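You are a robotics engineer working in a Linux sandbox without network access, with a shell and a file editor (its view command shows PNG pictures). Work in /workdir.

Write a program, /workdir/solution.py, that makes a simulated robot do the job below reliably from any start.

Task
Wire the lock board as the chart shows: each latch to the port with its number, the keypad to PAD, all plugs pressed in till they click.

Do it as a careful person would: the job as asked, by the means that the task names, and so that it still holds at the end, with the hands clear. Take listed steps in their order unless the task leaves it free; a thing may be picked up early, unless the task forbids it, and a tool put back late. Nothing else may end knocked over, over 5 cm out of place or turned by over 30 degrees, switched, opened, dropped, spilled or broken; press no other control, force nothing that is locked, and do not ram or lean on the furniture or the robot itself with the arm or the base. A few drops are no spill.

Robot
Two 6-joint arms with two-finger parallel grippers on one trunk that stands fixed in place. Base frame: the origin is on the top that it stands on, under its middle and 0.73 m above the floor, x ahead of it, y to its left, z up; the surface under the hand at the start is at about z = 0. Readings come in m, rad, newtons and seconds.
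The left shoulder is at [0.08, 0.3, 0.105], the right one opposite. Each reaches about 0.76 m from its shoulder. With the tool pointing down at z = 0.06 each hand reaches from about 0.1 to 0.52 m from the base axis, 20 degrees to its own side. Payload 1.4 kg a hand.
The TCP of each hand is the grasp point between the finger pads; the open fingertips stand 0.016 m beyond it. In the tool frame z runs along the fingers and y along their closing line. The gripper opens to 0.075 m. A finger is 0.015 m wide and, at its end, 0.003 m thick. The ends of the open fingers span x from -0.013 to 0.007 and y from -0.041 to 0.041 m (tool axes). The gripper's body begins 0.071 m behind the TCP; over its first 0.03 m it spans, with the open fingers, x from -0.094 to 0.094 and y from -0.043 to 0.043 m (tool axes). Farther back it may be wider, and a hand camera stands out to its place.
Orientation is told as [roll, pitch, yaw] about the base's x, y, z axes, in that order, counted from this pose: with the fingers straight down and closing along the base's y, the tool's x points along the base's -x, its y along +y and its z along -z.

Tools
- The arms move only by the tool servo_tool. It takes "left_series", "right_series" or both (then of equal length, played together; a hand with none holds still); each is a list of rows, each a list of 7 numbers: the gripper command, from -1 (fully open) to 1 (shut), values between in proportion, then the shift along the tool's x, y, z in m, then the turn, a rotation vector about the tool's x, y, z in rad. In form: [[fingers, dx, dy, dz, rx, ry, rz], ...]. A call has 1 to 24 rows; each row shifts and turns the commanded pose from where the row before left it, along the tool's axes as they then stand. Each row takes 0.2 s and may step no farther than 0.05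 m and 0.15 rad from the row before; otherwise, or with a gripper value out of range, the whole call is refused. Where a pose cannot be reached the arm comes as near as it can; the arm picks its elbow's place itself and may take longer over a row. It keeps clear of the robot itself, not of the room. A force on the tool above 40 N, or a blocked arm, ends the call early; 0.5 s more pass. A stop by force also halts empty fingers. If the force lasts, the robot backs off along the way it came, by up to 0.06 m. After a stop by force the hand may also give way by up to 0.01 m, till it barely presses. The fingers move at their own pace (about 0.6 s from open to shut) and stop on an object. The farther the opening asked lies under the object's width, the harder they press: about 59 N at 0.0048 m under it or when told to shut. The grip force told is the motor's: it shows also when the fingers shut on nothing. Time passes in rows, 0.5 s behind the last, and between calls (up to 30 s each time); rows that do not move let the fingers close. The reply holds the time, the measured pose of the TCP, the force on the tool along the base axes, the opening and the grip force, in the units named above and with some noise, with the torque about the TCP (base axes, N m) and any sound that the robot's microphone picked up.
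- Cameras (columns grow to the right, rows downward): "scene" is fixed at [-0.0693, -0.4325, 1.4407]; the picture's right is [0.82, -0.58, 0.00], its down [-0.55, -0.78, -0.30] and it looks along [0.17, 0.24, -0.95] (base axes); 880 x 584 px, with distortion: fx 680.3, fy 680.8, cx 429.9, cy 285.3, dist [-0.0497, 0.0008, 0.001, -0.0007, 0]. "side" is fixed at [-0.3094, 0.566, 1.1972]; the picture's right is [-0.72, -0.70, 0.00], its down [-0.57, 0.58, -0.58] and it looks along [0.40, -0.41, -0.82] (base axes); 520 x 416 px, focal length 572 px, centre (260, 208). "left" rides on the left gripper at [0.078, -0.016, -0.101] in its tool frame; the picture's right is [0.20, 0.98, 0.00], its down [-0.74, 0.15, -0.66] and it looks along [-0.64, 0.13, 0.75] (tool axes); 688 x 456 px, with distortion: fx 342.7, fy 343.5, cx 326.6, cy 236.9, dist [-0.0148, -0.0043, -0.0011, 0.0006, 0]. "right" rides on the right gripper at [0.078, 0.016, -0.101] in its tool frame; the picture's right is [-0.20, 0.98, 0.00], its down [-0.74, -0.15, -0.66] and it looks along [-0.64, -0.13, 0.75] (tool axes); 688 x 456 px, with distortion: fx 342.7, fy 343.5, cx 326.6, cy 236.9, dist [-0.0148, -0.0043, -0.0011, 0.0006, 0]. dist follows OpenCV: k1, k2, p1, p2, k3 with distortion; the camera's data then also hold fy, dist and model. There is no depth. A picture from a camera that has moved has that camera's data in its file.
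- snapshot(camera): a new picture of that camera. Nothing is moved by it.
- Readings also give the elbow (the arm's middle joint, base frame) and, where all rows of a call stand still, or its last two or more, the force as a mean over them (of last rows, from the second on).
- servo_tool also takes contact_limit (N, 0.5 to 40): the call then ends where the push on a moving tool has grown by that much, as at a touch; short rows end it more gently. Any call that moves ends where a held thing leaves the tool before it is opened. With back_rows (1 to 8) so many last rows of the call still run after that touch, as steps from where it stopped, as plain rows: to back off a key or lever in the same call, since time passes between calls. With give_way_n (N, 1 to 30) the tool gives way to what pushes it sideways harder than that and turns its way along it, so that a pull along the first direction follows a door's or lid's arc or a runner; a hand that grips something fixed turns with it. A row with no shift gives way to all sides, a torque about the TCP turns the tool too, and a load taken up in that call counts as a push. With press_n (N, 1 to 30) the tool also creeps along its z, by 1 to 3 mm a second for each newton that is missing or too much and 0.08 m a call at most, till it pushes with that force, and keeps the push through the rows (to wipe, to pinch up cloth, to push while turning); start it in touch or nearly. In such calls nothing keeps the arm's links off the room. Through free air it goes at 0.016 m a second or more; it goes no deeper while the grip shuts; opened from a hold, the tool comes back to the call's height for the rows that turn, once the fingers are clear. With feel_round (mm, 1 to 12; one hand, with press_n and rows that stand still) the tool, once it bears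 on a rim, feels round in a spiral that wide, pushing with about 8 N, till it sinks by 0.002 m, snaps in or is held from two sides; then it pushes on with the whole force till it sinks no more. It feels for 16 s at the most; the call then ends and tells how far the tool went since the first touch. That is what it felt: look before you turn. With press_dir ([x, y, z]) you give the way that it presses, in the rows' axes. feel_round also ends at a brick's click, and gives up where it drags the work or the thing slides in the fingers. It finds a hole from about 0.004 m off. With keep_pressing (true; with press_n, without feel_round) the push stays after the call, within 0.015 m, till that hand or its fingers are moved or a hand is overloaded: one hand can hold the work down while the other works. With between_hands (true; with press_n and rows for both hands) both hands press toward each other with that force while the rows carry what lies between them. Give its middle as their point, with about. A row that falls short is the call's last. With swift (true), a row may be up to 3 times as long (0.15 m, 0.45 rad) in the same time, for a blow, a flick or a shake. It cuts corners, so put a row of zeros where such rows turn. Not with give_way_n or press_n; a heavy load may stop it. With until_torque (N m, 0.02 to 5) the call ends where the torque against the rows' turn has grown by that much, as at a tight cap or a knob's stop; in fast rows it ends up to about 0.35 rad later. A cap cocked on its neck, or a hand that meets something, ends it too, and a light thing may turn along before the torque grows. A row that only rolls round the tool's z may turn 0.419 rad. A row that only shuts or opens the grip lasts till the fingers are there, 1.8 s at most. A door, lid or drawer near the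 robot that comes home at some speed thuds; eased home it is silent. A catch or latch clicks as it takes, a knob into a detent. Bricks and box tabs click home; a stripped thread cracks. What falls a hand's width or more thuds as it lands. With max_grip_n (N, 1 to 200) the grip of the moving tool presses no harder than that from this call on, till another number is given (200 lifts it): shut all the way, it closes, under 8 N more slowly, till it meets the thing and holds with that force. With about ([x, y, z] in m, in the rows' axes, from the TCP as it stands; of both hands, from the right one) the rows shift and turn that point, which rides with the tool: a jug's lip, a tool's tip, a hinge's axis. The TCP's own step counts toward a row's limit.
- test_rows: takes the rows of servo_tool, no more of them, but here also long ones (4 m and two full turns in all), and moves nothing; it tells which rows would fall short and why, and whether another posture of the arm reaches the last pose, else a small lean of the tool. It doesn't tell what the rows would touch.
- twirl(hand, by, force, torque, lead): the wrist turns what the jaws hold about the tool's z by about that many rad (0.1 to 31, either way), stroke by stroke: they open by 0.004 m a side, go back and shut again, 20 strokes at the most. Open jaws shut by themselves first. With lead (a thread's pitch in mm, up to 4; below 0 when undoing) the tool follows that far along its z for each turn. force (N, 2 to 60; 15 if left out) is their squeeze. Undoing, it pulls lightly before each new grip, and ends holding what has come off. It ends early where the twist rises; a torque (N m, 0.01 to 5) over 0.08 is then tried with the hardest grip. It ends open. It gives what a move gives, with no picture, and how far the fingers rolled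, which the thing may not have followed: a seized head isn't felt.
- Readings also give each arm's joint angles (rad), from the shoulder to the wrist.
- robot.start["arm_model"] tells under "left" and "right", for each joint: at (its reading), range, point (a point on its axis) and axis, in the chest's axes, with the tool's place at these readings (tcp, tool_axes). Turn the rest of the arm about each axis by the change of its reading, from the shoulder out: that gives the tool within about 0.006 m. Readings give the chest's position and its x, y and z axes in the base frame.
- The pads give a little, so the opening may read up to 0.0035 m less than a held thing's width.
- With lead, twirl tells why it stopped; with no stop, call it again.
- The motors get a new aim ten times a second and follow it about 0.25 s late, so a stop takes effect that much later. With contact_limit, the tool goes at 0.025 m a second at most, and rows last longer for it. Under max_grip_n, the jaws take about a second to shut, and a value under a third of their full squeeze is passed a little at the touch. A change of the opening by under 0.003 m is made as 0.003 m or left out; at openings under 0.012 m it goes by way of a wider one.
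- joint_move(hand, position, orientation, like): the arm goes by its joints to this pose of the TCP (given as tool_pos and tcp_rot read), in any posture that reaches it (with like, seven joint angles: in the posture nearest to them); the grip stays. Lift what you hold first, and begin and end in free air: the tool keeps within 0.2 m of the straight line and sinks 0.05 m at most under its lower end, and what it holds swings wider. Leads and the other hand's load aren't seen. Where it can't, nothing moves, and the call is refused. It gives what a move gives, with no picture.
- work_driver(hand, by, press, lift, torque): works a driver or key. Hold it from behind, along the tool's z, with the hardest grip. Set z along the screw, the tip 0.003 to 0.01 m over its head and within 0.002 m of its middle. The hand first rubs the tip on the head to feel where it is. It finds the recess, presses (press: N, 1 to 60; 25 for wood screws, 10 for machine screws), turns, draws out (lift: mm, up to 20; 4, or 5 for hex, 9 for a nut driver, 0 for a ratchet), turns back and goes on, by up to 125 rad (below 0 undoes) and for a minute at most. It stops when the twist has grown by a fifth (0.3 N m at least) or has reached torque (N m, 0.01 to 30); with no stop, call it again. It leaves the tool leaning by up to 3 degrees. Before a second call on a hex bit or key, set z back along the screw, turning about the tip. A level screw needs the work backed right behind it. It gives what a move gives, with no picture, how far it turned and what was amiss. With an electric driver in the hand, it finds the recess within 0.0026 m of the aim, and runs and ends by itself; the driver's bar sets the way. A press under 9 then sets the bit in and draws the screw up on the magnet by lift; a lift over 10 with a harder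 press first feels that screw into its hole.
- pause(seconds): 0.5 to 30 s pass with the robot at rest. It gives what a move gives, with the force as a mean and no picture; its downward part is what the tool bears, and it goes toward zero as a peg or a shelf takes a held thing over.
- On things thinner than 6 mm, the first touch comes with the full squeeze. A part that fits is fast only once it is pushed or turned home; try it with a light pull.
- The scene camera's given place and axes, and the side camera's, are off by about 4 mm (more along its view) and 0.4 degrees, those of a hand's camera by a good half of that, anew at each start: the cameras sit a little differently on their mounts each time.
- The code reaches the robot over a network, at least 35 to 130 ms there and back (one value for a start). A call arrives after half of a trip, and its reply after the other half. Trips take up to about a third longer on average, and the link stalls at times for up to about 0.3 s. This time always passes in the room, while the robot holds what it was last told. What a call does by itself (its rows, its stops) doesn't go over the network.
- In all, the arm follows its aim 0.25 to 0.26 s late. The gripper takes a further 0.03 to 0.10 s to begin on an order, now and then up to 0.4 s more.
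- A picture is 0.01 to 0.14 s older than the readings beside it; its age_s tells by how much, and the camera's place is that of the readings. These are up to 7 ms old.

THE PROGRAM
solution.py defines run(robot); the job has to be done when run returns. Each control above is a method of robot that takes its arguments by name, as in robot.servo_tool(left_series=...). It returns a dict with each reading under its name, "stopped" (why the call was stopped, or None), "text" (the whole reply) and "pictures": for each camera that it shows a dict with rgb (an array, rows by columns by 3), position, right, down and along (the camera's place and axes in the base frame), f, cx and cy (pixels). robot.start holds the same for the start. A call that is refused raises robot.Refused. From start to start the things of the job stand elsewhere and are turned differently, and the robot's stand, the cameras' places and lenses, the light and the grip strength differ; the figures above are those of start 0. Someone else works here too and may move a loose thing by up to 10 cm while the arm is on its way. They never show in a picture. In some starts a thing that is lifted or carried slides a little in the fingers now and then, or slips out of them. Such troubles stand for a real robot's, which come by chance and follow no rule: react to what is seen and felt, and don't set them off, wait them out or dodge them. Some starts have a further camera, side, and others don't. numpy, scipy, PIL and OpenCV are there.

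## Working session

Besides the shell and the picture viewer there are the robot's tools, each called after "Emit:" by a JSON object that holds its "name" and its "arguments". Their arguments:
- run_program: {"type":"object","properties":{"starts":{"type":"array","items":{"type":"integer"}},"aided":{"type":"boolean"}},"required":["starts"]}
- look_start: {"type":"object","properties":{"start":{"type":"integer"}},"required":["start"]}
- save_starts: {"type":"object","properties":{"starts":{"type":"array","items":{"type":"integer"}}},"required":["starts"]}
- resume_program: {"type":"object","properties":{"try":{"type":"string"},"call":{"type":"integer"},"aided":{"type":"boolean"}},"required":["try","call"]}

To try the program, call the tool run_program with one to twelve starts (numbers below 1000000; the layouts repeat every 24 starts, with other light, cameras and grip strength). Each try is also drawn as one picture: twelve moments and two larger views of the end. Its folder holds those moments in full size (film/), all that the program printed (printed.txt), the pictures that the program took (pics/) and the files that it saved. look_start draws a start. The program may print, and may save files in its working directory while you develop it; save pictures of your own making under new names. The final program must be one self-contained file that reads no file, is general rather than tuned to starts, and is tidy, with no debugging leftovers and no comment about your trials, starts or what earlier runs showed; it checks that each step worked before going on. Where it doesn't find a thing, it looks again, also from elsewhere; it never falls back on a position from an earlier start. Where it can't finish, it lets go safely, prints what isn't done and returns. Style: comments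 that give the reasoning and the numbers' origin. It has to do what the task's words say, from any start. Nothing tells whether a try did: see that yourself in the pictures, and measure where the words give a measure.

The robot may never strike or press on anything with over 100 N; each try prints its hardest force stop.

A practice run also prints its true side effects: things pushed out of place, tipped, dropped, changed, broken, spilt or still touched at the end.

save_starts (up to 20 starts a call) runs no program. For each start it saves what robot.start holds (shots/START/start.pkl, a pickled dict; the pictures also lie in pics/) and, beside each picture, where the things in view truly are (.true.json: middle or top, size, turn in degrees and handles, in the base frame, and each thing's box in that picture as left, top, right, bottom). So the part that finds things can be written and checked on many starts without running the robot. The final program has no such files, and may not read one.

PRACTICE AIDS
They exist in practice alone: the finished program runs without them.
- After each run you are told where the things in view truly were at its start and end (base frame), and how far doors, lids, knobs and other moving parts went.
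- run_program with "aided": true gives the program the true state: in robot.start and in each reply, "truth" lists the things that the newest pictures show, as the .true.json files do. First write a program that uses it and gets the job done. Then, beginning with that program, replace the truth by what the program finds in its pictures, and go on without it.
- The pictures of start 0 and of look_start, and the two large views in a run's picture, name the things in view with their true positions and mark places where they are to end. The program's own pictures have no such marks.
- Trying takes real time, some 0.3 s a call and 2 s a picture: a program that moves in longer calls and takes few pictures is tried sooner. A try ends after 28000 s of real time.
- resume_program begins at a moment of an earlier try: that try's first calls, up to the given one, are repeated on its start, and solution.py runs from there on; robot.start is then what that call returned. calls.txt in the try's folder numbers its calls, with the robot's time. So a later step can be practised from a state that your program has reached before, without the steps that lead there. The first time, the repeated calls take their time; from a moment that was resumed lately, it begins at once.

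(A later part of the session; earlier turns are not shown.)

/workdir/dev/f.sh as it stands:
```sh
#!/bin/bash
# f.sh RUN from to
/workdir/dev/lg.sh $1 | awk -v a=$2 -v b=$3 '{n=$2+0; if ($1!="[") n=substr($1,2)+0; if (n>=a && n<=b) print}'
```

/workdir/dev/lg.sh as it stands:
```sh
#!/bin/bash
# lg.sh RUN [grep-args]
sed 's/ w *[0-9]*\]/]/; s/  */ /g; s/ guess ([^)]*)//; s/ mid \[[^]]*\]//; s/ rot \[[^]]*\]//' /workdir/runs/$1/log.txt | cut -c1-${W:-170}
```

```bash
cd /workdir; cat src/60_plan.py src/35_fingers.py; cat dev/dbg.py dev/cp.py dev/mk.py dev/sv.py
```

```text
# ---------------------------------------------------------------------------
# Choosing how to take a plug, turn it in the fingers and push it home
# ---------------------------------------------------------------------------
# A plug lies level but goes in upright, and the hand can't lean by the 90 degrees between. So
# it is held lightly and its nose is pushed against the side of a box, which turns it upright.

GRIP = np.array([-0.001, 0.0, 0.0105])    # the middle of the pads' hold, about which a plug turns
PICK_OPENINGS = 0.032, 0.023              # 9 mm to spare on each side of a plug, or 4 where it is tight
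RELEASE_OPENING = 0.028
ANGLES = np.radians([15, 25, 5, 35, -5])  # angles to turn a plug to; the camera sees the nose best from 15 on


def wall_spots():
    """Places on the sides of board and latches (mm) with room before them, and the way into each."""
    spots = [(-104, y, 0) for y in (-40, 0, 40)] + [(x, 70 * s, -90 * s) for x in (-80, -25, 25) for s in (1, -1)]
    for n, (x, y) in LATCH.items():
        s = np.sign(y)
        spots += [(x + dx, 202 * s, -90 * s) for dx in (-17.5, 17.5) if (n, dx) != (6, -17.5)]
        spots += [(x + dx, 132 * s, 90 * s) for dx in (-14, 14)]
    return spots + [(-124, 150, 0), (-124, 185, 0), (88, 180, 180), (88, -180, 180)]


def held_at(kind, across, angle, shallow=0.0):
    """As a plug is best taken: by its middle, or 4 mm behind that if it has far to turn and slide."""
    ahead = np.interp(abs(angle - ANGLES[0]), np.radians([20, 45]), [-0.001, 0.004])
    return Held(kind, across, GRIP + [ahead * np.sin(angle), 0, min(ahead, 0) * np.cos(angle) + shallow], angle)


def turned(held, angle):
    """A plug after a turn between the pads; the push that turns it also slides it by 10 mm a radian."""
    by = angle - held.angle
    return held.at(GRIP + rot_y(by) @ (held.place - GRIP) + 0.01 * by * rot_y(angle)[:, 0], angle)


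def upright_pose(held, facing, place):
    """The tool's pose that stands the plug upright with its tip at `place`."""
    R = tool_axes(facing, -held.angle)
    return place - R @ held.tip, R


def shifted(pose, by):
    return pose[0] + by, pose[1]


def backed(pose, by):
    return pose[0] - by * pose[1][:, 2], pose[1]


class Grasp:
    def __init__(self, plug, axes, held, opening):
        self.plug, self.axes, self.held, self.opening = plug, axes, held, opening

    def pose(self, plug):
        return plug.place - self.axes @ self.held.place, self.axes

    def suits(self, plug):
        """Whether a new sight of the plug differs from the one planned for by no more than its noise."""
        return norm(plug.place - self.plug.place) < 0.007 and plug.nose @ self.plug.nose > 0.985


class Turn:
    """Turning a held plug to `angle` by pushing its nose toward the heading `way` against a wall."""

    def __init__(self, held, angle, spot, way):
        self.held, self.angle, self.spot, self.way = held, angle, spot, heading(way)
        self.sense = 1 if held.angle > angle else -1
        self.facing = way if self.sense > 0 else way + np.pi
        # The nose ends 5 degrees short of upright, and starts at most 52 from it, or it would
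        # rather slide back between the pads than turn.
        last = self.sense * np.radians(5) - angle
        self.tilts = self.sense * min(self.sense * last, np.radians(52) - self.sense * held.angle), last

    def tilt(self, held):
        """The hand keeps its tilt for the first quarter of the turn, where the nose has the least leverage."""
        return np.interp((held.angle - self.held.angle) / (self.angle - self.held.angle), [0.25, 1], self.tilts)

    def pose(self, held, aim, gap=0.0):
        """The tool's pose that sets the plug with its nose `gap` before the wall, for a step to `aim`."""
        R, shape = tool_axes(self.facing, self.tilt(held)), SHAPE[held.kind]
        nose = (placed(shape.nose, held.pose) - held.tip) @ R.T
        # The nose starts 2.5 mm over the foot of the 15 mm wall. Near upright only the nose may lie
        # under the wall's top: a push on the body has half the leverage, and slides the plug out.
        spare = np.interp(abs(aim.angle + self.tilt(aim)), np.radians([15, 35]), [-0.0015, 0.004])
        depth = min(0.0125 + nose[:, 2].min(), shape.tip - shape.half[2] + spare)
        return self.spot - depth * UP - ((nose @ self.way).max() + gap) * self.way - R @ held.tip, R


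class Planner:
    """The cheapest ways in which one arm can bring a plug from near `source` into a socket."""

    def __init__(self, room, arm, kind, socket, source):
        self.room, self.arm, self.kind, self.source = room, arm, kind, source
        self.hole = room.plate.point(*SOCKETS[socket])
        self.obstacles = room.obstacles(arm)
        self.known = {}

    def insertion(self, held):
        """Cost and facing."""
        if not np.radians(-15) < held.angle < np.radians(45):
            return np.inf, None
        # A red plug is round. A blue one's wider side has to lie along the plate's x.
        facings = range(0, 360, 15) if self.kind == "red" else (90, 270) if held.across else (0, 180)
        best = np.inf, None
        for facing in self.room.plate.yaw + np.radians(facings):
            pose = upright_pose(held, facing, self.hole - 0.009 * UP)
            # The cord leaves the hand on the side away from the camera, best toward where it came from.
            trail = (self.source - self.hole) @ heading(facing) / norm(self.source - self.hole)
            cost = ((held.angle - ANGLES[0]) / np.radians(20)) ** 2 + 0.3 * (1 + trail)
            if cost < best[0]:
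                cost += self.room.strain(self.arm, [pose, shifted(pose, 0.04 * UP)], RELEASE_OPENING, self.obstacles)
                best = min(best, (cost, facing), key=first)
        return best

    def turn(self, held, angle, bound):
        """Cost and Turn, if there is one under the bound."""
        plate, best = self.room.plate, (bound, None)
        for (x, y, way), skew in itertools.product(wall_spots(), (0, -20, 20)):
            spot = plate.point(x, y)
            detour = norm(spot - self.source) + norm(self.hole - spot) - norm(self.hole - self.source)
            cost = 1.5 + abs(angle - held.angle) / 0.6 + 8 * detour + abs(skew) / 25
            if cost < best[0]:
                turn = Turn(held, angle, spot, plate.yaw + np.radians(way + skew))
                start, end = turn.pose(held, held, 0.006), turned(held, angle)
                poses = [start, turn.pose(end, end), shifted(start, 0.035 * UP)]
                cost += self.room.strain(self.arm, poses, 0.015, self.obstacles)
                best = min(best, (cost, turn), key=first)
        return best if best[1] else (np.inf, None)

    def way(self, held):
        """Cost, the Turn that is needed or None, and the facing in which to push the plug in."""
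        cost, facing = self.insertion(held)
        best = cost, None, facing
        for angle in ANGLES[np.abs(ANGLES - held.angle) > np.radians(15)]:
            if (angle, held.across) not in self.known:
                self.known[angle, held.across] = self.insertion(held_at(self.kind, held.across, angle))
            cost, facing = self.known[angle, held.across]
            if cost + 1.5 < best[0]:
                more, turn = self.turn(held, angle, best[0] - cost)
                best = min(best, (cost + more, turn, facing), key=first)
        return best

    def grasp(self, plug, bound=np.inf, near=None):
        """Cost and Grasp, with what follows it counted in; best with the tool's axes like `near`."""
        options = []
        for quarter, angle, roll, skew in itertools.product(range(4), range(-95, 116, 10), (0, -14, 14), range(-28, 29, 14)):
            # The pads square up a plug that they meet a little rolled or askew.
            R = plug.axes @ rot_z(np.radians(90 * quarter + roll)) @ rot_y(-np.radians(angle)) @ rot_z(np.radians(skew))
            if R[2, 2] < -0.6:
                cost = abs(roll) / 8 + abs(skew) / 14 + (max(abs(angle) - 65, 0) / 25) ** 2 + (1 + R[2, 2])
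                if near is not None:
                    cost += 3 * (3 - np.trace(near.T @ R)) + 2 * np.sqrt(max(3 - np.trace(near.T @ R), 0))
                # The farther a plug has to turn, the more it slides, and the deeper it is best held.
                depths = ((-0.002, -0.7), (0, 0), (0.003, 2.5)) if abs(angle) > 70 else ((0, 0), (0.003, 1.5))
                options += [(cost + more + 1.2 * tight, R, angle, quarter % 2 == 0, shallow, tight)
                            for shallow, more in depths for tight in range(1 + (abs(skew) < 20))]
        obstacles, best = self.room.obstacles(self.arm, plug), (bound, None)
        # A plug that seems sunk in the bench shows that the arm is higher than it is thought to be.
        sunk = max(0.0, -lowest(plug.kind, plug.pose)) * UP
        for cost, R, angle, across, shallow, tight in sorted(options, key=first):
            if cost >= best[0]:
                break
            held = held_at(plug.kind, across or plug.kind == "red", np.radians(angle), shallow)
            pose, key = (plug.place - R @ held.place, R), ("way", angle, held.across)
            if cost + self.known.get(key, 0) < best[0]:
                cost += self.room.strain(self.arm, [shifted(pose, sunk), backed(pose, 0.055)], PICK_OPENINGS[tight], obstacles)
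                if cost < best[0]:
                        self.known[key] = self.way(held)[0]
                    best = min(best, (cost + self.known[key], Grasp(plug, R, held, PICK_OPENINGS[tight])), key=first)
        return best if best[1] else (np.inf, None)
# ---------------------------------------------------------------------------
# The fingers in the hand's own picture
# ---------------------------------------------------------------------------

# A finger's cross-sections (z, x from, x to, y from, y to; y from its pad), fitted to its outline.
FINGER = np.array([[14.2, -5.5, 6.4, 0.0, 2.9],
                   [-12.9, -29.4, 6.7, 0.8, 7.5],
                   [-61.8, -62.4, 7.0, 4.3, 27.8]]) / 1000


def finger_parts(opening):
    return [np.array([[x, s * (opening / 2 + y), z]
                      for z, *xs, y0, y1 in FINGER[k:k + 2] for x in xs for y in (y0, y1)])
            for s in (1, -1) for k in (0, 1)]


def camera_mount(hand):
    """The hand camera's nominal axes and place in the tool frame, from the robot's data."""
    s = SIDE[hand]
    along = np.array([-0.6428, 0.1332 * s, 0.7544])
    right = np.array([0.2029 * s, 0.9792, 0.0])
    along /= norm(along)
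    right -= along * (right @ along)
    right /= norm(right)
    return np.array([right, np.cross(along, right), along]).T, np.array([0.0782, -0.0162 * s, -0.1013])


def finger_outlines(view, mount, opening):
    return [hull(view.project(part, mount)) for part in finger_parts(opening)]


def measure_mount(view, mount, opening):
    """The camera's true place on the hand, from the dark fingers' outline; None if unclear."""
    grey = cv2.GaussianBlur(view.rgb.astype(np.float32).max(2), (0, 0), 0.6)
    R, place = mount
    for reach in (14, 5, 2):
        outlines = finger_outlines(view, (R, place), opening)
        points, normals = (np.vstack(a) for a in zip(*(along_outline(o, 2.0, 1.0) for o in outlines)))
        # The model is good for the fingers' front halves, which lie above the picture's lower third.
        keep = (np.min([outside(o, points + normals) for o in outlines], 0) > 0.5) & (points[:, 1] < 290)
        steps = np.arange(-reach - 3, reach + 3.1, 0.5)
        edges = []
        for point, normal, v in zip(points[keep], normals[keep], profiles(grey, points[keep], normals[keep], steps)):
            rise = np.where(v[:-4] < 85, np.log(v[4:] + 5) - np.log(v[:-4] + 5), 0)
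            i = rise[3:-4].argmax() + 5
            if v[i + 5] > 1.6 * v[i - 5] + 10:
                dark = 1 - np.clip((v[i - 4:i + 5] - v[i - 5]) / (v[i + 5] - v[i - 5]), 0, 1)
                edges.append(point + normal * (steps[i - 4] - 0.25 + 0.5 * dark.sum()))
        if len(edges) < 100:
            return None

        def misfit(place):
            return np.min([outside(o, np.array(edges)) for o in finger_outlines(view, (R, place), opening)], 0)

        place = robust_fit(misfit, mount[1], [0.003] * 3, 0.25 * reach, place)
    return place if np.median(np.abs(misfit(place))) < 0.6 else None


import pickle, time, traceback, os, functools
np.set_printoptions(precision=1, suppress=True, linewidth=220)
D = np.degrees
G = dict(calls=0, t=0.0, n=0, job=None, w0=time.time(), view=None, truth=None)

def log(*a):
    with open("log.txt", "a") as f:
        print(f"[{G['calls']:4d} {G['t']:6.1f} w{time.time() - G['w0']:4.0f}]", *a, file=f)

class Proxy:
    def __init__(self, robot):
        self._r = robot; self.start = robot.start; self.Refused = robot.Refused
    def __getattr__(self, name):
        def call(**kw):
            r = getattr(self._r, name)(**kw)
            G['calls'] += 1; G['t'] = r.get("time_s", G['t'])
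            if r.get("heard") or r.get("stopped"): log("   !!", name, "heard", r.get("heard"), "stopped", r.get("stopped"))
            if "out of reach" in r.get("text", ""): log("   !! short", [l for l in r["text"].splitlines() if "out of reach" in l][0][-130:])
            if name == "snapshot": G['truth'] = r.get("truth")
            return r
        return call

def loc(p): return G['job'].room.plate.local(p) + [0, 0, 18]
def hs(h): return f"(x{h.place[0]*1000:.1f} y{h.place[1]*1000:.1f} z{h.place[2]*1000:.1f} a{D(h.angle):.0f}{'' if h.across else ' n'})"
def ps(p): return f"{p.kind[0]}{loc(p.place)} hd{D(np.arctan2(p.nose[1], p.nose[0])):.0f} tl{D(np.arccos(-p.nose[2])):.0f} y{abs(p.axes[2,1]):.1f} q{p.quality:.2f}"
def pos(pose): return f"{loc(pose[0])} f{D(facing_of(pose[1])):.0f} t{D(np.arcsin(pose[1][:, 2] @ heading(facing_of(pose[1])))):.0f} r{D(np.arcsin(pose[1][2, 1])):.0f}"
def near_truth(arm, p):
    out = []
    for t in G['truth'] or []:
        if t["name"].endswith("plug"):
            c = np.array(t["centre"]) + arm.error[8:11]
            if norm(c - p) < 0.025: out.append(f"TRUE{loc(c)} hd{t['yaw'] - 90:.0f} tl{t['tilt']}")
    return " ".join(out)

def wrap_method(cls, name, before=None, after=None):
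    old = getattr(cls, name)
    @functools.wraps(old)
    def new(self, *a, **k):
        if before: before(self, *a, **k)
        r = old(self, *a, **k)
        if after: after(self, r, *a, **k)
        return r
    setattr(cls, name, new)

def save_view(arm, view):
    G['n'] += 1; G['view'] = view
    os.makedirs("v", exist_ok=True)
    pickle.dump(dict(png=cv2.imencode(".png", view.rgb)[1], K=view.K, dist=view.dist, R=view.R, t=view.t, hand=arm.hand, mount=arm.mount,
                     opening=arm.opening, truth=G['truth'], error=arm.error.copy(), q=arm.q, command=arm.command, plate=(G['job'].room.plate.origin, G['job'].room.plate.yaw), pose=arm.pose), open(f"v/{G['n']:03d}.pkl", "wb"))

_sp = Arm.sight_plate
def sight(self, view, plate):
    p0 = self.at(GRIP); n = _sp(self, view, plate); save_view(self, view)
    log(f"  v{G['n']} {self.hand} {pos(self.pose)} marks {n} d{(self.at(GRIP) - p0) * 1000}", f"TIP {loc(self.at(G['tip']))}" if G.get('tip') is not None else "")
    return n
Arm.sight_plate = sight

_fh = fit_held
def fit_held(view, guess, *a):
    h, q = _fh(view, guess, *a); arm = G['job'].active
    log(f"    held {hs(h)} q{q:.2f} guess {hs(guess)} open {arm.opening*1000:.1f}/{arm.squeeze} tip {loc(arm.at(h.tip))} mid {loc(arm.at(h.place))}", near_truth(arm, arm.at(h.place)))
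    return h, q

_pi = plugs_in
def plugs_in(*a, **k):
    t = time.process_time(); r = _pi(*a, **k)
    log(f"    plugs ({time.process_time() - t:.1f}s)", "; ".join(ps(p) for p in r)[:400]); return r

def checkpoint(job, *a):
    job.pending = list(a) if isinstance(a[0], Planner) else None
    if job.pending: a[0].known = {}
    robot = job.robot
    job.robot = None
    for arm in job.arms.values(): arm.robot = None; arm.open_view.rgb = arm.open_view.rgb[:1, :1]; arm.reply = {k: v for k, v in arm.reply.items() if k != "pictures"}
    def plain(o):
        if isinstance(o, (Job, Arm, Room, Plate, Plug, Planner, Held, View)): return ("OBJ", type(o).__name__, id(o), plain(o.__dict__))
        if isinstance(o, dict): return {k: plain(v) for k, v in o.items()}
        if isinstance(o, list): return [plain(v) for v in o]
        return o
    pickle.dump((plain(job), G['calls'], G['n']), open(f"cp{G['calls']:04d}.pkl", "wb"))
    job.robot = robot
    for arm in job.arms.values(): arm.robot = robot
    log("  cp", "source", loc(a[0].source)) if job.pending else log("=== CONNECT", *a)

def restore(path, robot):
    data, G['calls'], G['n'] = pickle.load(open(path, "rb")); made = {}
    def live(o):
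        if isinstance(o, tuple) and len(o) == 4 and isinstance(o[0], str) and o[0] == "OBJ":
            if o[2] not in made:
                cls = globals()[o[1]]; made[o[2]] = cls.__new__(cls); made[o[2]].__dict__.update(live(o[3]))
            return made[o[2]]
        if isinstance(o, dict): return {k: live(v) for k, v in o.items()}
        if isinstance(o, list): return [live(v) for v in o]
        return o
    job = live(data); job.robot = robot
    for arm in job.arms.values(): arm.robot = robot
    return job

wrap_method(Job, "connect", before=checkpoint)
wrap_method(Job, "seat", before=checkpoint)
wrap_method(Job, "prepare", after=lambda s, r: log("plate", s.room.plate.origin * 1000, D(s.room.plate.yaw), "chart", s.room.chart, "spots", len(s.spots), "mounts", [a.mount[1] * 1000 for a in s.arms.values()]))
wrap_method(Job, "best_of", after=lambda s, r, plugs, *a: log(f"  best of {len(plugs)}: {r[0]:.1f}", *((ps(r[2].plug), r[1].arm.hand, pos(r[2].pose(r[2].plug))) if r[1] else ())))
wrap_method(Job, "track", after=lambda s, r, *a: log("    track", ps(r), near_truth(s.active, r.place)))
wrap_method(Job, "turn", before=lambda s, arm, t, h: log(f"  TURN {hs(t.held)} -> {D(t.angle):.0f} at {loc(t.spot)} way {t.way} tilts {D(np.array(t.tilts))}"))
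wrap_method(Job, "insert", before=lambda s, arm, socket, held, facing, *a: log(f"  INSERT {socket} {hs(held)} facing {D(facing):.0f}"))
wrap_method(Job, "recover", before=lambda s: log("  RECOVER", traceback.format_exc().strip().splitlines()[-1] if "Setback" in traceback.format_exc().strip().splitlines()[-1] else traceback.format_exc()))
wrap_method(Planner, "grasp", after=lambda s, r, plug, *a, **k: k.get("near") is not None and log(f"    grasp {r[0]:.1f}", *((pos(r[1].pose(plug)), hs(r[1].held), r[1].opening) if r[1] else ())))
def bear_log(arm, r, poses, point, force, *a):
    log("      bear", force, "aim", loc(poses[-1][0] + poses[-1][1] @ point), "got", loc(arm.at(point)), "F", np.array(arm.reply[arm.hand + "_ft_force"]), "rot", D(rot_vector(arm.pose[1] @ poses[-1][1].T)))
wrap_method(Arm, "bear", after=bear_log)
wrap_method(Arm, "land", before=lambda s, q, d, point: G.update(tip=point), after=lambda s, r, q, d, point: log("      land", loc(s.at(point)), "F", np.array(s.reply[s.hand + "_ft_force"])))
wrap_method(Job, "enter", after=lambda s, r, *a: G.update(tip=None))
wrap_method(Job, "lay_out", before=lambda s, *a: log("  LAYOUT", *a))
wrap_method(Job, "follow_cord", after=lambda s, r, *a: log("  END", ps(r) if r else None))
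wrap_method(Room, "hanging", after=lambda s, r, arm, place, *a: log("    hang", loc(place), r is not None))
_tc = trace_cord
def trace_cord(*a):
    r = _tc(*a); log(f"    trace {ps(r[0]) if r[0] else None} steps {len(r[1]) - 1} misfit {r[2]:.2f} last {loc(r[1][-1])} zmax {r[1][:, 2].max() * 1000:.0f}"); return r
_cg = Job.check_grip
def check_grip(arm):
    if not 0.0122 < arm.opening < 0.0157: log("    bad grip", arm.opening)
    _cg(arm)
Job.check_grip = staticmethod(check_grip)
wrap_method(Job, "gauged", after=lambda s, r, arm, held: log("    GAUGED", hs(r), "tip", loc(arm.at(r.tip))))
_route = Room.route
def route(self, arm, goal, height):
    j, g = _route(self, arm, goal, height)
    if g < 0.008: log(f"    route gap {g*1000:.0f}")
    return j, g
Room.route = route

_fp = find_plate
def find_plate(p):
    r = _fp(p); log(f"  plate score {r[1]:.2f}"); return r
_st = stands
def stands(view, plug):
    x, q = fit_plug(view, plug.kind, lambda x: (plug.axes @ rot_z(x[0]), plug.place + x[1] * UP), np.zeros(2), [0.3, 0.012])
    r = _st(view, plug); log(f"    stands {r} {loc(plug.place)} dz {x[1] * 1000:.1f} q{q:.2f}"); return r

class Enough(BaseException): pass
SETBACKS = 9
PRESET = {}

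def run(robot):
    robot = Proxy(robot); G['w0'] = time.time()
    try:
        if RESUME:
            paths = ['/workdir/runs/' + p for p in RESUME.split(',')]
            miss = lambda p: sum(norm(a.q - robot.start[h + "_joint angles"]) for h, a in restore(p, robot).arms.items())
            job = G['job'] = restore(min(paths, key=miss), robot)
            job.__dict__.setdefault("spares", list(job.room.loose))
            for k in job.tries: job.tries[k] = PRESET.get(k, job.tries[k])
        else:
            job = G['job'] = Job(robot)
        if LIMIT:
            count = [0]
            def stop(*a):
                count[0] += 1
                if count[0] > LIMIT: checkpoint(job, "stop"); raise Enough
            wrap_method(Job, "connect", before=stop)
        bad = [0]
        def many(*a):
            bad[0] += 1
            if bad[0] > SETBACKS: log("  RECOVER (last)", traceback.format_exc().strip().splitlines()[-1]); raise Enough
        wrap_method(Job, "recover", before=many)
        wrap_method(Job, "lay_out", before=lambda *a: bad.__setitem__(0, bad[0] + 0.5))
        if not RESUME: job.prepare()
        elif getattr(job, "pending", None):
            job.attempt(job.seat, *job.pending)
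        job.work()
    except Enough:
        pass
    except Exception:
        log(traceback.format_exc()); print(traceback.format_exc()[-150:])
    log("END seated", list(job.room.seated)); print("seated", len(job.room.seated), "t", G['t'], "wall", round(time.time() - G['w0']))
from sv import *
def restore(path):
    data, calls, n = pickle.load(open('/workdir/runs/'+path, "rb")); made = {}
    def live(o):
        if isinstance(o, tuple) and len(o) == 4 and isinstance(o[0], str) and o[0] == "OBJ":
            if o[2] not in made:
                cls = globals()[o[1]]; made[o[2]] = cls.__new__(cls); made[o[2]].__dict__.update(live(o[3]))
            return made[o[2]]
        if isinstance(o, dict): return {k: live(v) for k, v in o.items()}
        if isinstance(o, list): return [live(v) for v in o]
        return o
    return live(data)
def at_view(job, run, n):
    v=loadv(run,n); a=job.arms[v.d['hand']]; a.q=v.d['q']; a.command=v.d['command']; a.error=v.d['error']; a.opening=v.d['opening']; return a,v
# usage: mk.py [limit] [checkpoint]   (debug build)    |   mk.py final
import glob,sys
a=sys.argv[1:]
files=sorted(glob.glob('/workdir/src/[0-8]*.py'))
if a and a[0]=='final':
    text="\n\n\n".join(open(f).read().strip("\n") for f in files+['/workdir/src/90_run.py'])+"\n"
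else:
    text="\n\n\n".join(open(f).read().strip("\n") for f in files+['/workdir/dev/dbg.py']+a[2:])+"\n"
    text+=f"LIMIT={int(a[0]) if a else 0}\nRESUME={a[1] if len(a)>1 and a[1]!='-' else None!r}\n"
compile(text,'solution.py','exec')
open('/workdir/solution.py','w').write(text)
print(len(text.splitlines()),'lines')
# show saved views: sv.py RUN n n n [crop]
from env import *
def loadv(run,n):
    d=pickle.load(open(glob.glob(f'/workdir/runs/{run}/v/{n:03d}.pkl')[0],'rb')); v=View.__new__(View)
    v.rgb=cv2.imdecode(d['png'],1); v.K,v.dist,v.R,v.t=d['K'],d['dist'],d['R'],d['t']; v.f=v.K[0,0]; v.cues={}; v.d=d
    v.free=np.ones(v.rgb.shape[:2],np.float32)
    for polygon in finger_outlines(v,d['mount'],d['opening']): cv2.fillConvexPoly(v.free,np.round(polygon).astype(np.int32),0.0)
    v.free[355:]=0
    return v
def crop(v,k=2.5):
    im=cv2.resize(logshow(v.rgb)[120:310,250:420],None,fx=k,fy=k,interpolation=cv2.INTER_CUBIC); return im
if __name__=='__main__':
    run=sys.argv[1]; c='crop' in sys.argv; ims=[]
    for n in [int(a) for a in sys.argv[2:] if a!='crop']:
        v=loadv(run,n); im=crop(v) if c else v.rgb[:370,:,::-1].copy()
        cv2.putText(im,str(n),(5,20),0,.7,(0,255,255),2); ims.append(im)
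    grid(ims,4 if c else 2)
```

```bash
cd /workdir; W=170 dev/lg.sh 035_start11 | grep "CONNECT\|RECOVER\|!! .*stopped s\|pop\|LAYOUT\|END\|trace"; W=330 dev/f.sh 035_start11 455 475
```

```text
[ 3 5.6] === CONNECT blue keypad None
[ 44 60.9] === CONNECT blue PAD keypad
[ 52 79.4] trace None steps 48 misfit 1.56 last [-229.1 127. 157. ] zmax 180
[ 52 79.4] END b[-204.6 -313. 12.8] hd81 tl104 y0.5 q0.95
[ 52 79.4] LAYOUT keypad PAD
[ 62 101.2] !! servo_tool heard pop stopped None
[ 87 141.3] !! servo_tool heard None stopped stopped in row 4 (left hand): the force on the tool passed its limit at 40 N (the readings are from after the stop); the comm
[ 88 142.1] RECOVER <run_path>.Setback: the left arm was stopped: stopped in row 4 (left hand): the force on the tool passed its limit at 40 N (the readings are from afte
[ 94 148.5] === CONNECT blue keypad None
[ 99 162.1] RECOVER <run_path>.Setback: the plug is no longer where it was
[ 100 163.2] === CONNECT blue keypad None
[ 144 217.5] !! servo_tool heard None stopped stopped in row 4 (right hand): the held thing left the tool; the commanded pose is now the measured one
[ 145 218.3] RECOVER <run_path>.Setback: the right arm was stopped: stopped in row 4 (right hand): the held thing left the tool; the commanded pose is now the measured on
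[ 148 221.9] === CONNECT blue keypad None
[ 186 271.1] === CONNECT blue PAD keypad
[ 190 278.7] trace b[-130.1 -77.8 11.5] hd-100 tl97 y0.3 q0.81 steps 53 misfit 0.90 last [-128.2 -49.7 13.2] zmax 82
[ 190 278.7] END b[-130.1 -77.8 11.5] hd-100 tl97 y0.3 q0.81
[ 240 344.1] === CONNECT red latch 2 None
[ 283 402.1] === CONNECT red port 2 latch 2
[ 287 410.6] trace None steps 48 misfit 0.38 last [ 71.8 -146.8 55. ] zmax 108
[ 289 414.2] trace r[ 51.4 -244.9 12.3] hd-171 tl61 y0.9 q0.94 steps 49 misfit 0.40 last [ 68.8 -240.7 20.9] zmax 111
[ 289 414.2] END r[ 51.4 -244.9 12.3] hd-171 tl61 y0.9 q0.94
[ 335 467.0] === CONNECT red latch 4 None
[ 371 513.2] === CONNECT red port 4 latch 4
[ 376 522.0] trace r[-152.4 -244.4 7.9] hd173 tl90 y0.0 q0.94 steps 48 misfit 0.36 last [-128.4 -246.8 8.2] zmax 74
[ 376 522.0] END r[-152.4 -244.4 7.9] hd173 tl90 y0.0 q0.94
[ 415 573.8] === CONNECT red latch 6 None
[ 455 631.0] === CONNECT red port 6 latch 6
[ 459 637.7] trace None steps 48 misfit 0.83 last [ 107.4 -220.2 3.6] zmax 93
[ 461 642.5] trace None steps 48 misfit 0.76 last [ 143.5 -219.2 11.2] zmax 86
[ 463 646.9] trace None steps 48 misfit 0.85 last [ 33.6 -28.2 12.7] zmax 98
[ 465 649.8] trace None steps 48 misfit 0.90 last [ 33.5 -24.1 13. ] zmax 97
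[ 467 655.9] trace None steps 48 misfit 0.80 last [ 82.9 -46.3 55.9] zmax 97
[ 467 655.9] END None
[ 467 655.9] LAYOUT latch 6 port 6
[ 478 679.4] !! servo_tool heard pop stopped None
[ 494 707.4] === CONNECT red port 6 latch 6
[ 498 715.0] trace None steps 48 misfit 0.96 last [-69.3 -44.6 117. ] zmax 181
[ 500 719.6] trace None steps 48 misfit 1.40 last [-46. 20.4 163.8] zmax 180
[ 502 722.8] trace None steps 48 misfit 1.21 last [-35.7 -15.3 112.8] zmax 178
[ 504 726.7] trace None steps 48 misfit 0.97 last [-258.3 -74.2 136.6] zmax 181
[ 507 735.2] trace r[-180.5 -5.5 10.5] hd-158 tl72 y0.1 q0.81 steps 50 misfit 0.77 last [-161. 3. 17.8] zmax 73
[ 507 735.2] END r[-180.5 -5.5 10.5] hd-158 tl72 y0.1 q0.81
[ 551 796.4] !! servo_tool heard pop stopped None
[ 578 837.5] === CONNECT blue keypad PAD
[ 582 843.8] trace None steps 48 misfit 0.87 last [-192.9 -228.1 17.9] zmax 71
[ 582 843.8] END b[-152.8 -126.5 16.3] hd146 tl67 y0.3 q0.70
[ 582 843.8] LAYOUT PAD keypad
[ 593 878.1] !! servo_tool heard pop stopped None
[ 598 887.6] RECOVER <run_path>.Setback: the plug can't be pushed in as it is held
[ 604 896.5] === CONNECT red port 6 latch 6
[ 609 904.8] trace None steps 48 misfit 0.96 last [ -9.4 -130.9 16. ] zmax 88
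[ 611 910.4] trace None steps 48 misfit 1.45 last [ 4.4 -87.7 4.8] zmax 92
[ 614 920.8] trace r[-40.7 -24.1 24. ] hd-121 tl2 y0.0 q0.89 steps 50 misfit 1.81 last [-39.5 -28.3 60.8] zmax 86
[ 616 925.9] trace r[-40.7 -24.1 24. ] hd-121 tl2 y0.0 q0.89 steps 52 misfit 1.25 last [-45.1 -24.5 46.4] zmax 82
[ 616 925.9] END r[-40.7 -24.1 24. ] hd-121 tl2 y0.0 q0.89
[ 624 937.8] !! servo_tool heard pop stopped None
[ 642 962.3] === CONNECT blue PAD None
[ 644 966.3] RECOVER <run_path>.Setback: the plug is no longer where it was
[ 645 967.8] === CONNECT blue PAD None
[ 659 993.1] RECOVER <run_path>.Setback: the fingers hold no plug by its body
[ 665 999.5] === CONNECT blue keypad None
[ 711 1062.0] === CONNECT blue PAD keypad
[ 715 1069.6] trace b[-280.6 -61.1 12. ] hd114 tl74 y0.0 q0.77 steps 46 misfit 1.71 last [-268.1 -77.5 30. ] zmax 68
[ 717 1074.0] trace None steps 48 misfit 1.93 last [-255.4 35.3 34.4] zmax 69
[ 719 1076.8] trace None steps 48 misfit 1.98 last [-249.3 28.7 33.8] zmax 66
[ 722 1086.9] trace None steps 48 misfit 2.09 last [-367.2 -222.1 170.7] zmax 171
[ 724 1089.5] trace b[-281.4 -62.4 9.5] hd107 tl89 y0.0 q0.83 steps 46 misfit 1.71 last [-271.9 -84.6 13.5] zmax 67
[ 724 1089.5] END None
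[ 724 1089.5] LAYOUT keypad PAD
[ 744 1119.8] !! servo_tool heard None stopped stopped in row 6 (left hand): the force on the tool passed its limit at 40 N (the readings are from after the stop); the co
[ 745 1120.6] RECOVER <run_path>.Setback: the left arm was stopped: stopped in row 6 (left hand): the force on the tool passed its limit at 40 N (the readings are from af
[ 751 1126.8] === CONNECT blue keypad None
[ 801 1205.0] !! servo_tool heard pop stopped None
[ 821 1231.6] RECOVER (last) <run_path>.Setback: the plug does not click into keypad
[ 821 1231.6] END seated ['latch 2', 'port 2', 'latch 4', 'port 4', 'latch 6', 'port 6']
[ 455 631.0] === CONNECT red port 6 latch 6
[ 457 632.7] v126 right [-170.3 -173. 150.3] f150 t-15 r-0 marks 14 d[-0.3 0.1 0.1] 
[ 457 632.7] plugs (0.3s) r[-117.5 -233. 8. ] hd-149 tl90 y0.0 q0.85
[ 459 637.7] v127 right [-164. -234.3 154.8] f29 t30 r-1 marks 11 d[-0.5 0.7 0.5] 
[ 459 637.7] plugs (0.1s) r[-119. -232.5 10.3] hd-138 tl82 y1.0 q0.89
[ 459 637.7] trace None steps 48 misfit 0.83 last [ 107.4 -220.2 3.6] zmax 93
[ 461 642.5] v128 right [-200. -171.9 133.3] f120 t-15 r-2 marks 10 d[ 0.1 -0.6 0.1] 
[ 461 642.5] plugs (0.4s) r[-117.4 -233.5 8. ] hd-152 tl90 y0.0 q0.80
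[ 461 642.5] trace None steps 48 misfit 0.76 last [ 143.5 -219.2 11.2] zmax 86
[ 463 646.9] v129 right [ -8.6 -253.3 149.8] f60 t45 r-0 marks 19 d[-0.4 0.8 -0.3] 
[ 463 646.9] plugs (0.0s) 
[ 463 646.9] trace None steps 48 misfit 0.85 last [ 33.6 -28.2 12.7] zmax 98
[ 465 649.8] v130 right [-156.6 -204.6 144.4] f60 t-0 r-0 marks 8 d[-0.4 -0.4 0.3] 
[ 465 649.8] plugs (0.1s) r[-118.8 -232.5 8.8] hd-141 tl89 y1.0 q0.80
[ 465 649.8] trace None steps 48 misfit 0.90 last [ 33.5 -24.1 13. ] zmax 97
[ 467 655.9] v131 right [-107.1 -134.4 149. ] f-150 t-30 r0 marks 20 d[-0.2 -0.1 0.3] 
[ 467 655.9] plugs (0.7s) r[188.1 43.4 11.1] hd-58 tl81 y0.4 q0.54; r[ 127.6 -132.8 13.1] hd-124 tl69 y0.2 q0.42; r[ 19.1 -142.7 15.1] hd-154 tl58 y0.1 q0.40
[ 467 655.9] trace None steps 48 misfit 0.80 last [ 82.9 -46.3 55.9] zmax 97
[ 467 655.9] END None
[ 467 655.9] best of 0: inf
[ 467 655.9] LAYOUT latch 6 port 6
[ 467 655.9] best of 1: 1.4 r[ -98. -150. 31.] hd0 tl0 y0.0 q1.00 right [-101.2 -151.8 39.9] f-150 t-15 r0
[ 467 655.9] hang [-260. -230. 2.] False
[ 467 655.9] hang [-260. -170. 2.] False
[ 467 655.9] hang [-260. -110. 2.] False
[ 467 655.9] hang [-240. -50. 2.] True
[ 467 655.9] best of 1: 8.2 r[-240. -50. 9.] hd145 tl90 y0.0 q1.00 right [-235.9 -52.9 16.5] f145 t15 r0
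[ 467 655.9] hang [-220. -290. 2.] False
[ 467 655.9] hang [-200. -10. 2.] True
[ 467 655.9] best of 1: 8.4 r[-200. -10. 9.] hd126 tl90 y0.0 q1.00 right [-196.8 -14.4 18.4] f126 t15 r0
[ 467 655.9] hang [-180. -250. 2.] True
[ 467 655.9] best of 1: 8.5 r[-180. -250. 9.] hd-129 tl90 y0.0 q1.00 right [-176.9 -246.2 16.5] f-129 t15 r0
[ 467 655.9] hang [-160. -310. 2.] True
[ 467 655.9] best of 1: 8.7 r[-160. -310. 9.] hd-111 tl90 y0.0 q1.00 right [-158.2 -305.4 16.5] f-111 t15 r0
[ 469 667.5] v132 right [-112.6 -156.4 93.2] f-150 t-15 r0 marks 18 d[0.2 1.8 0.8] 
[ 469 667.5] track r[ -98. -150. 31.] hd0 tl0 y0.0 q1.00 
[ 469 667.5] grasp 1.3 [-101.2 -151.8 39.9] f-150 t-15 r0 (x-1.3 y0.0 z9.5 a15) 0.032
[ 471 669.5] v133 right [-104.6 -155.1 54.6] f-151 t-14 r-0 marks 17 d[ 0.5 -1.2 -0.1] 
[ 471 669.5] track r[ -98. -150. 31.] hd0 tl0 y0.0 q1.00 
```

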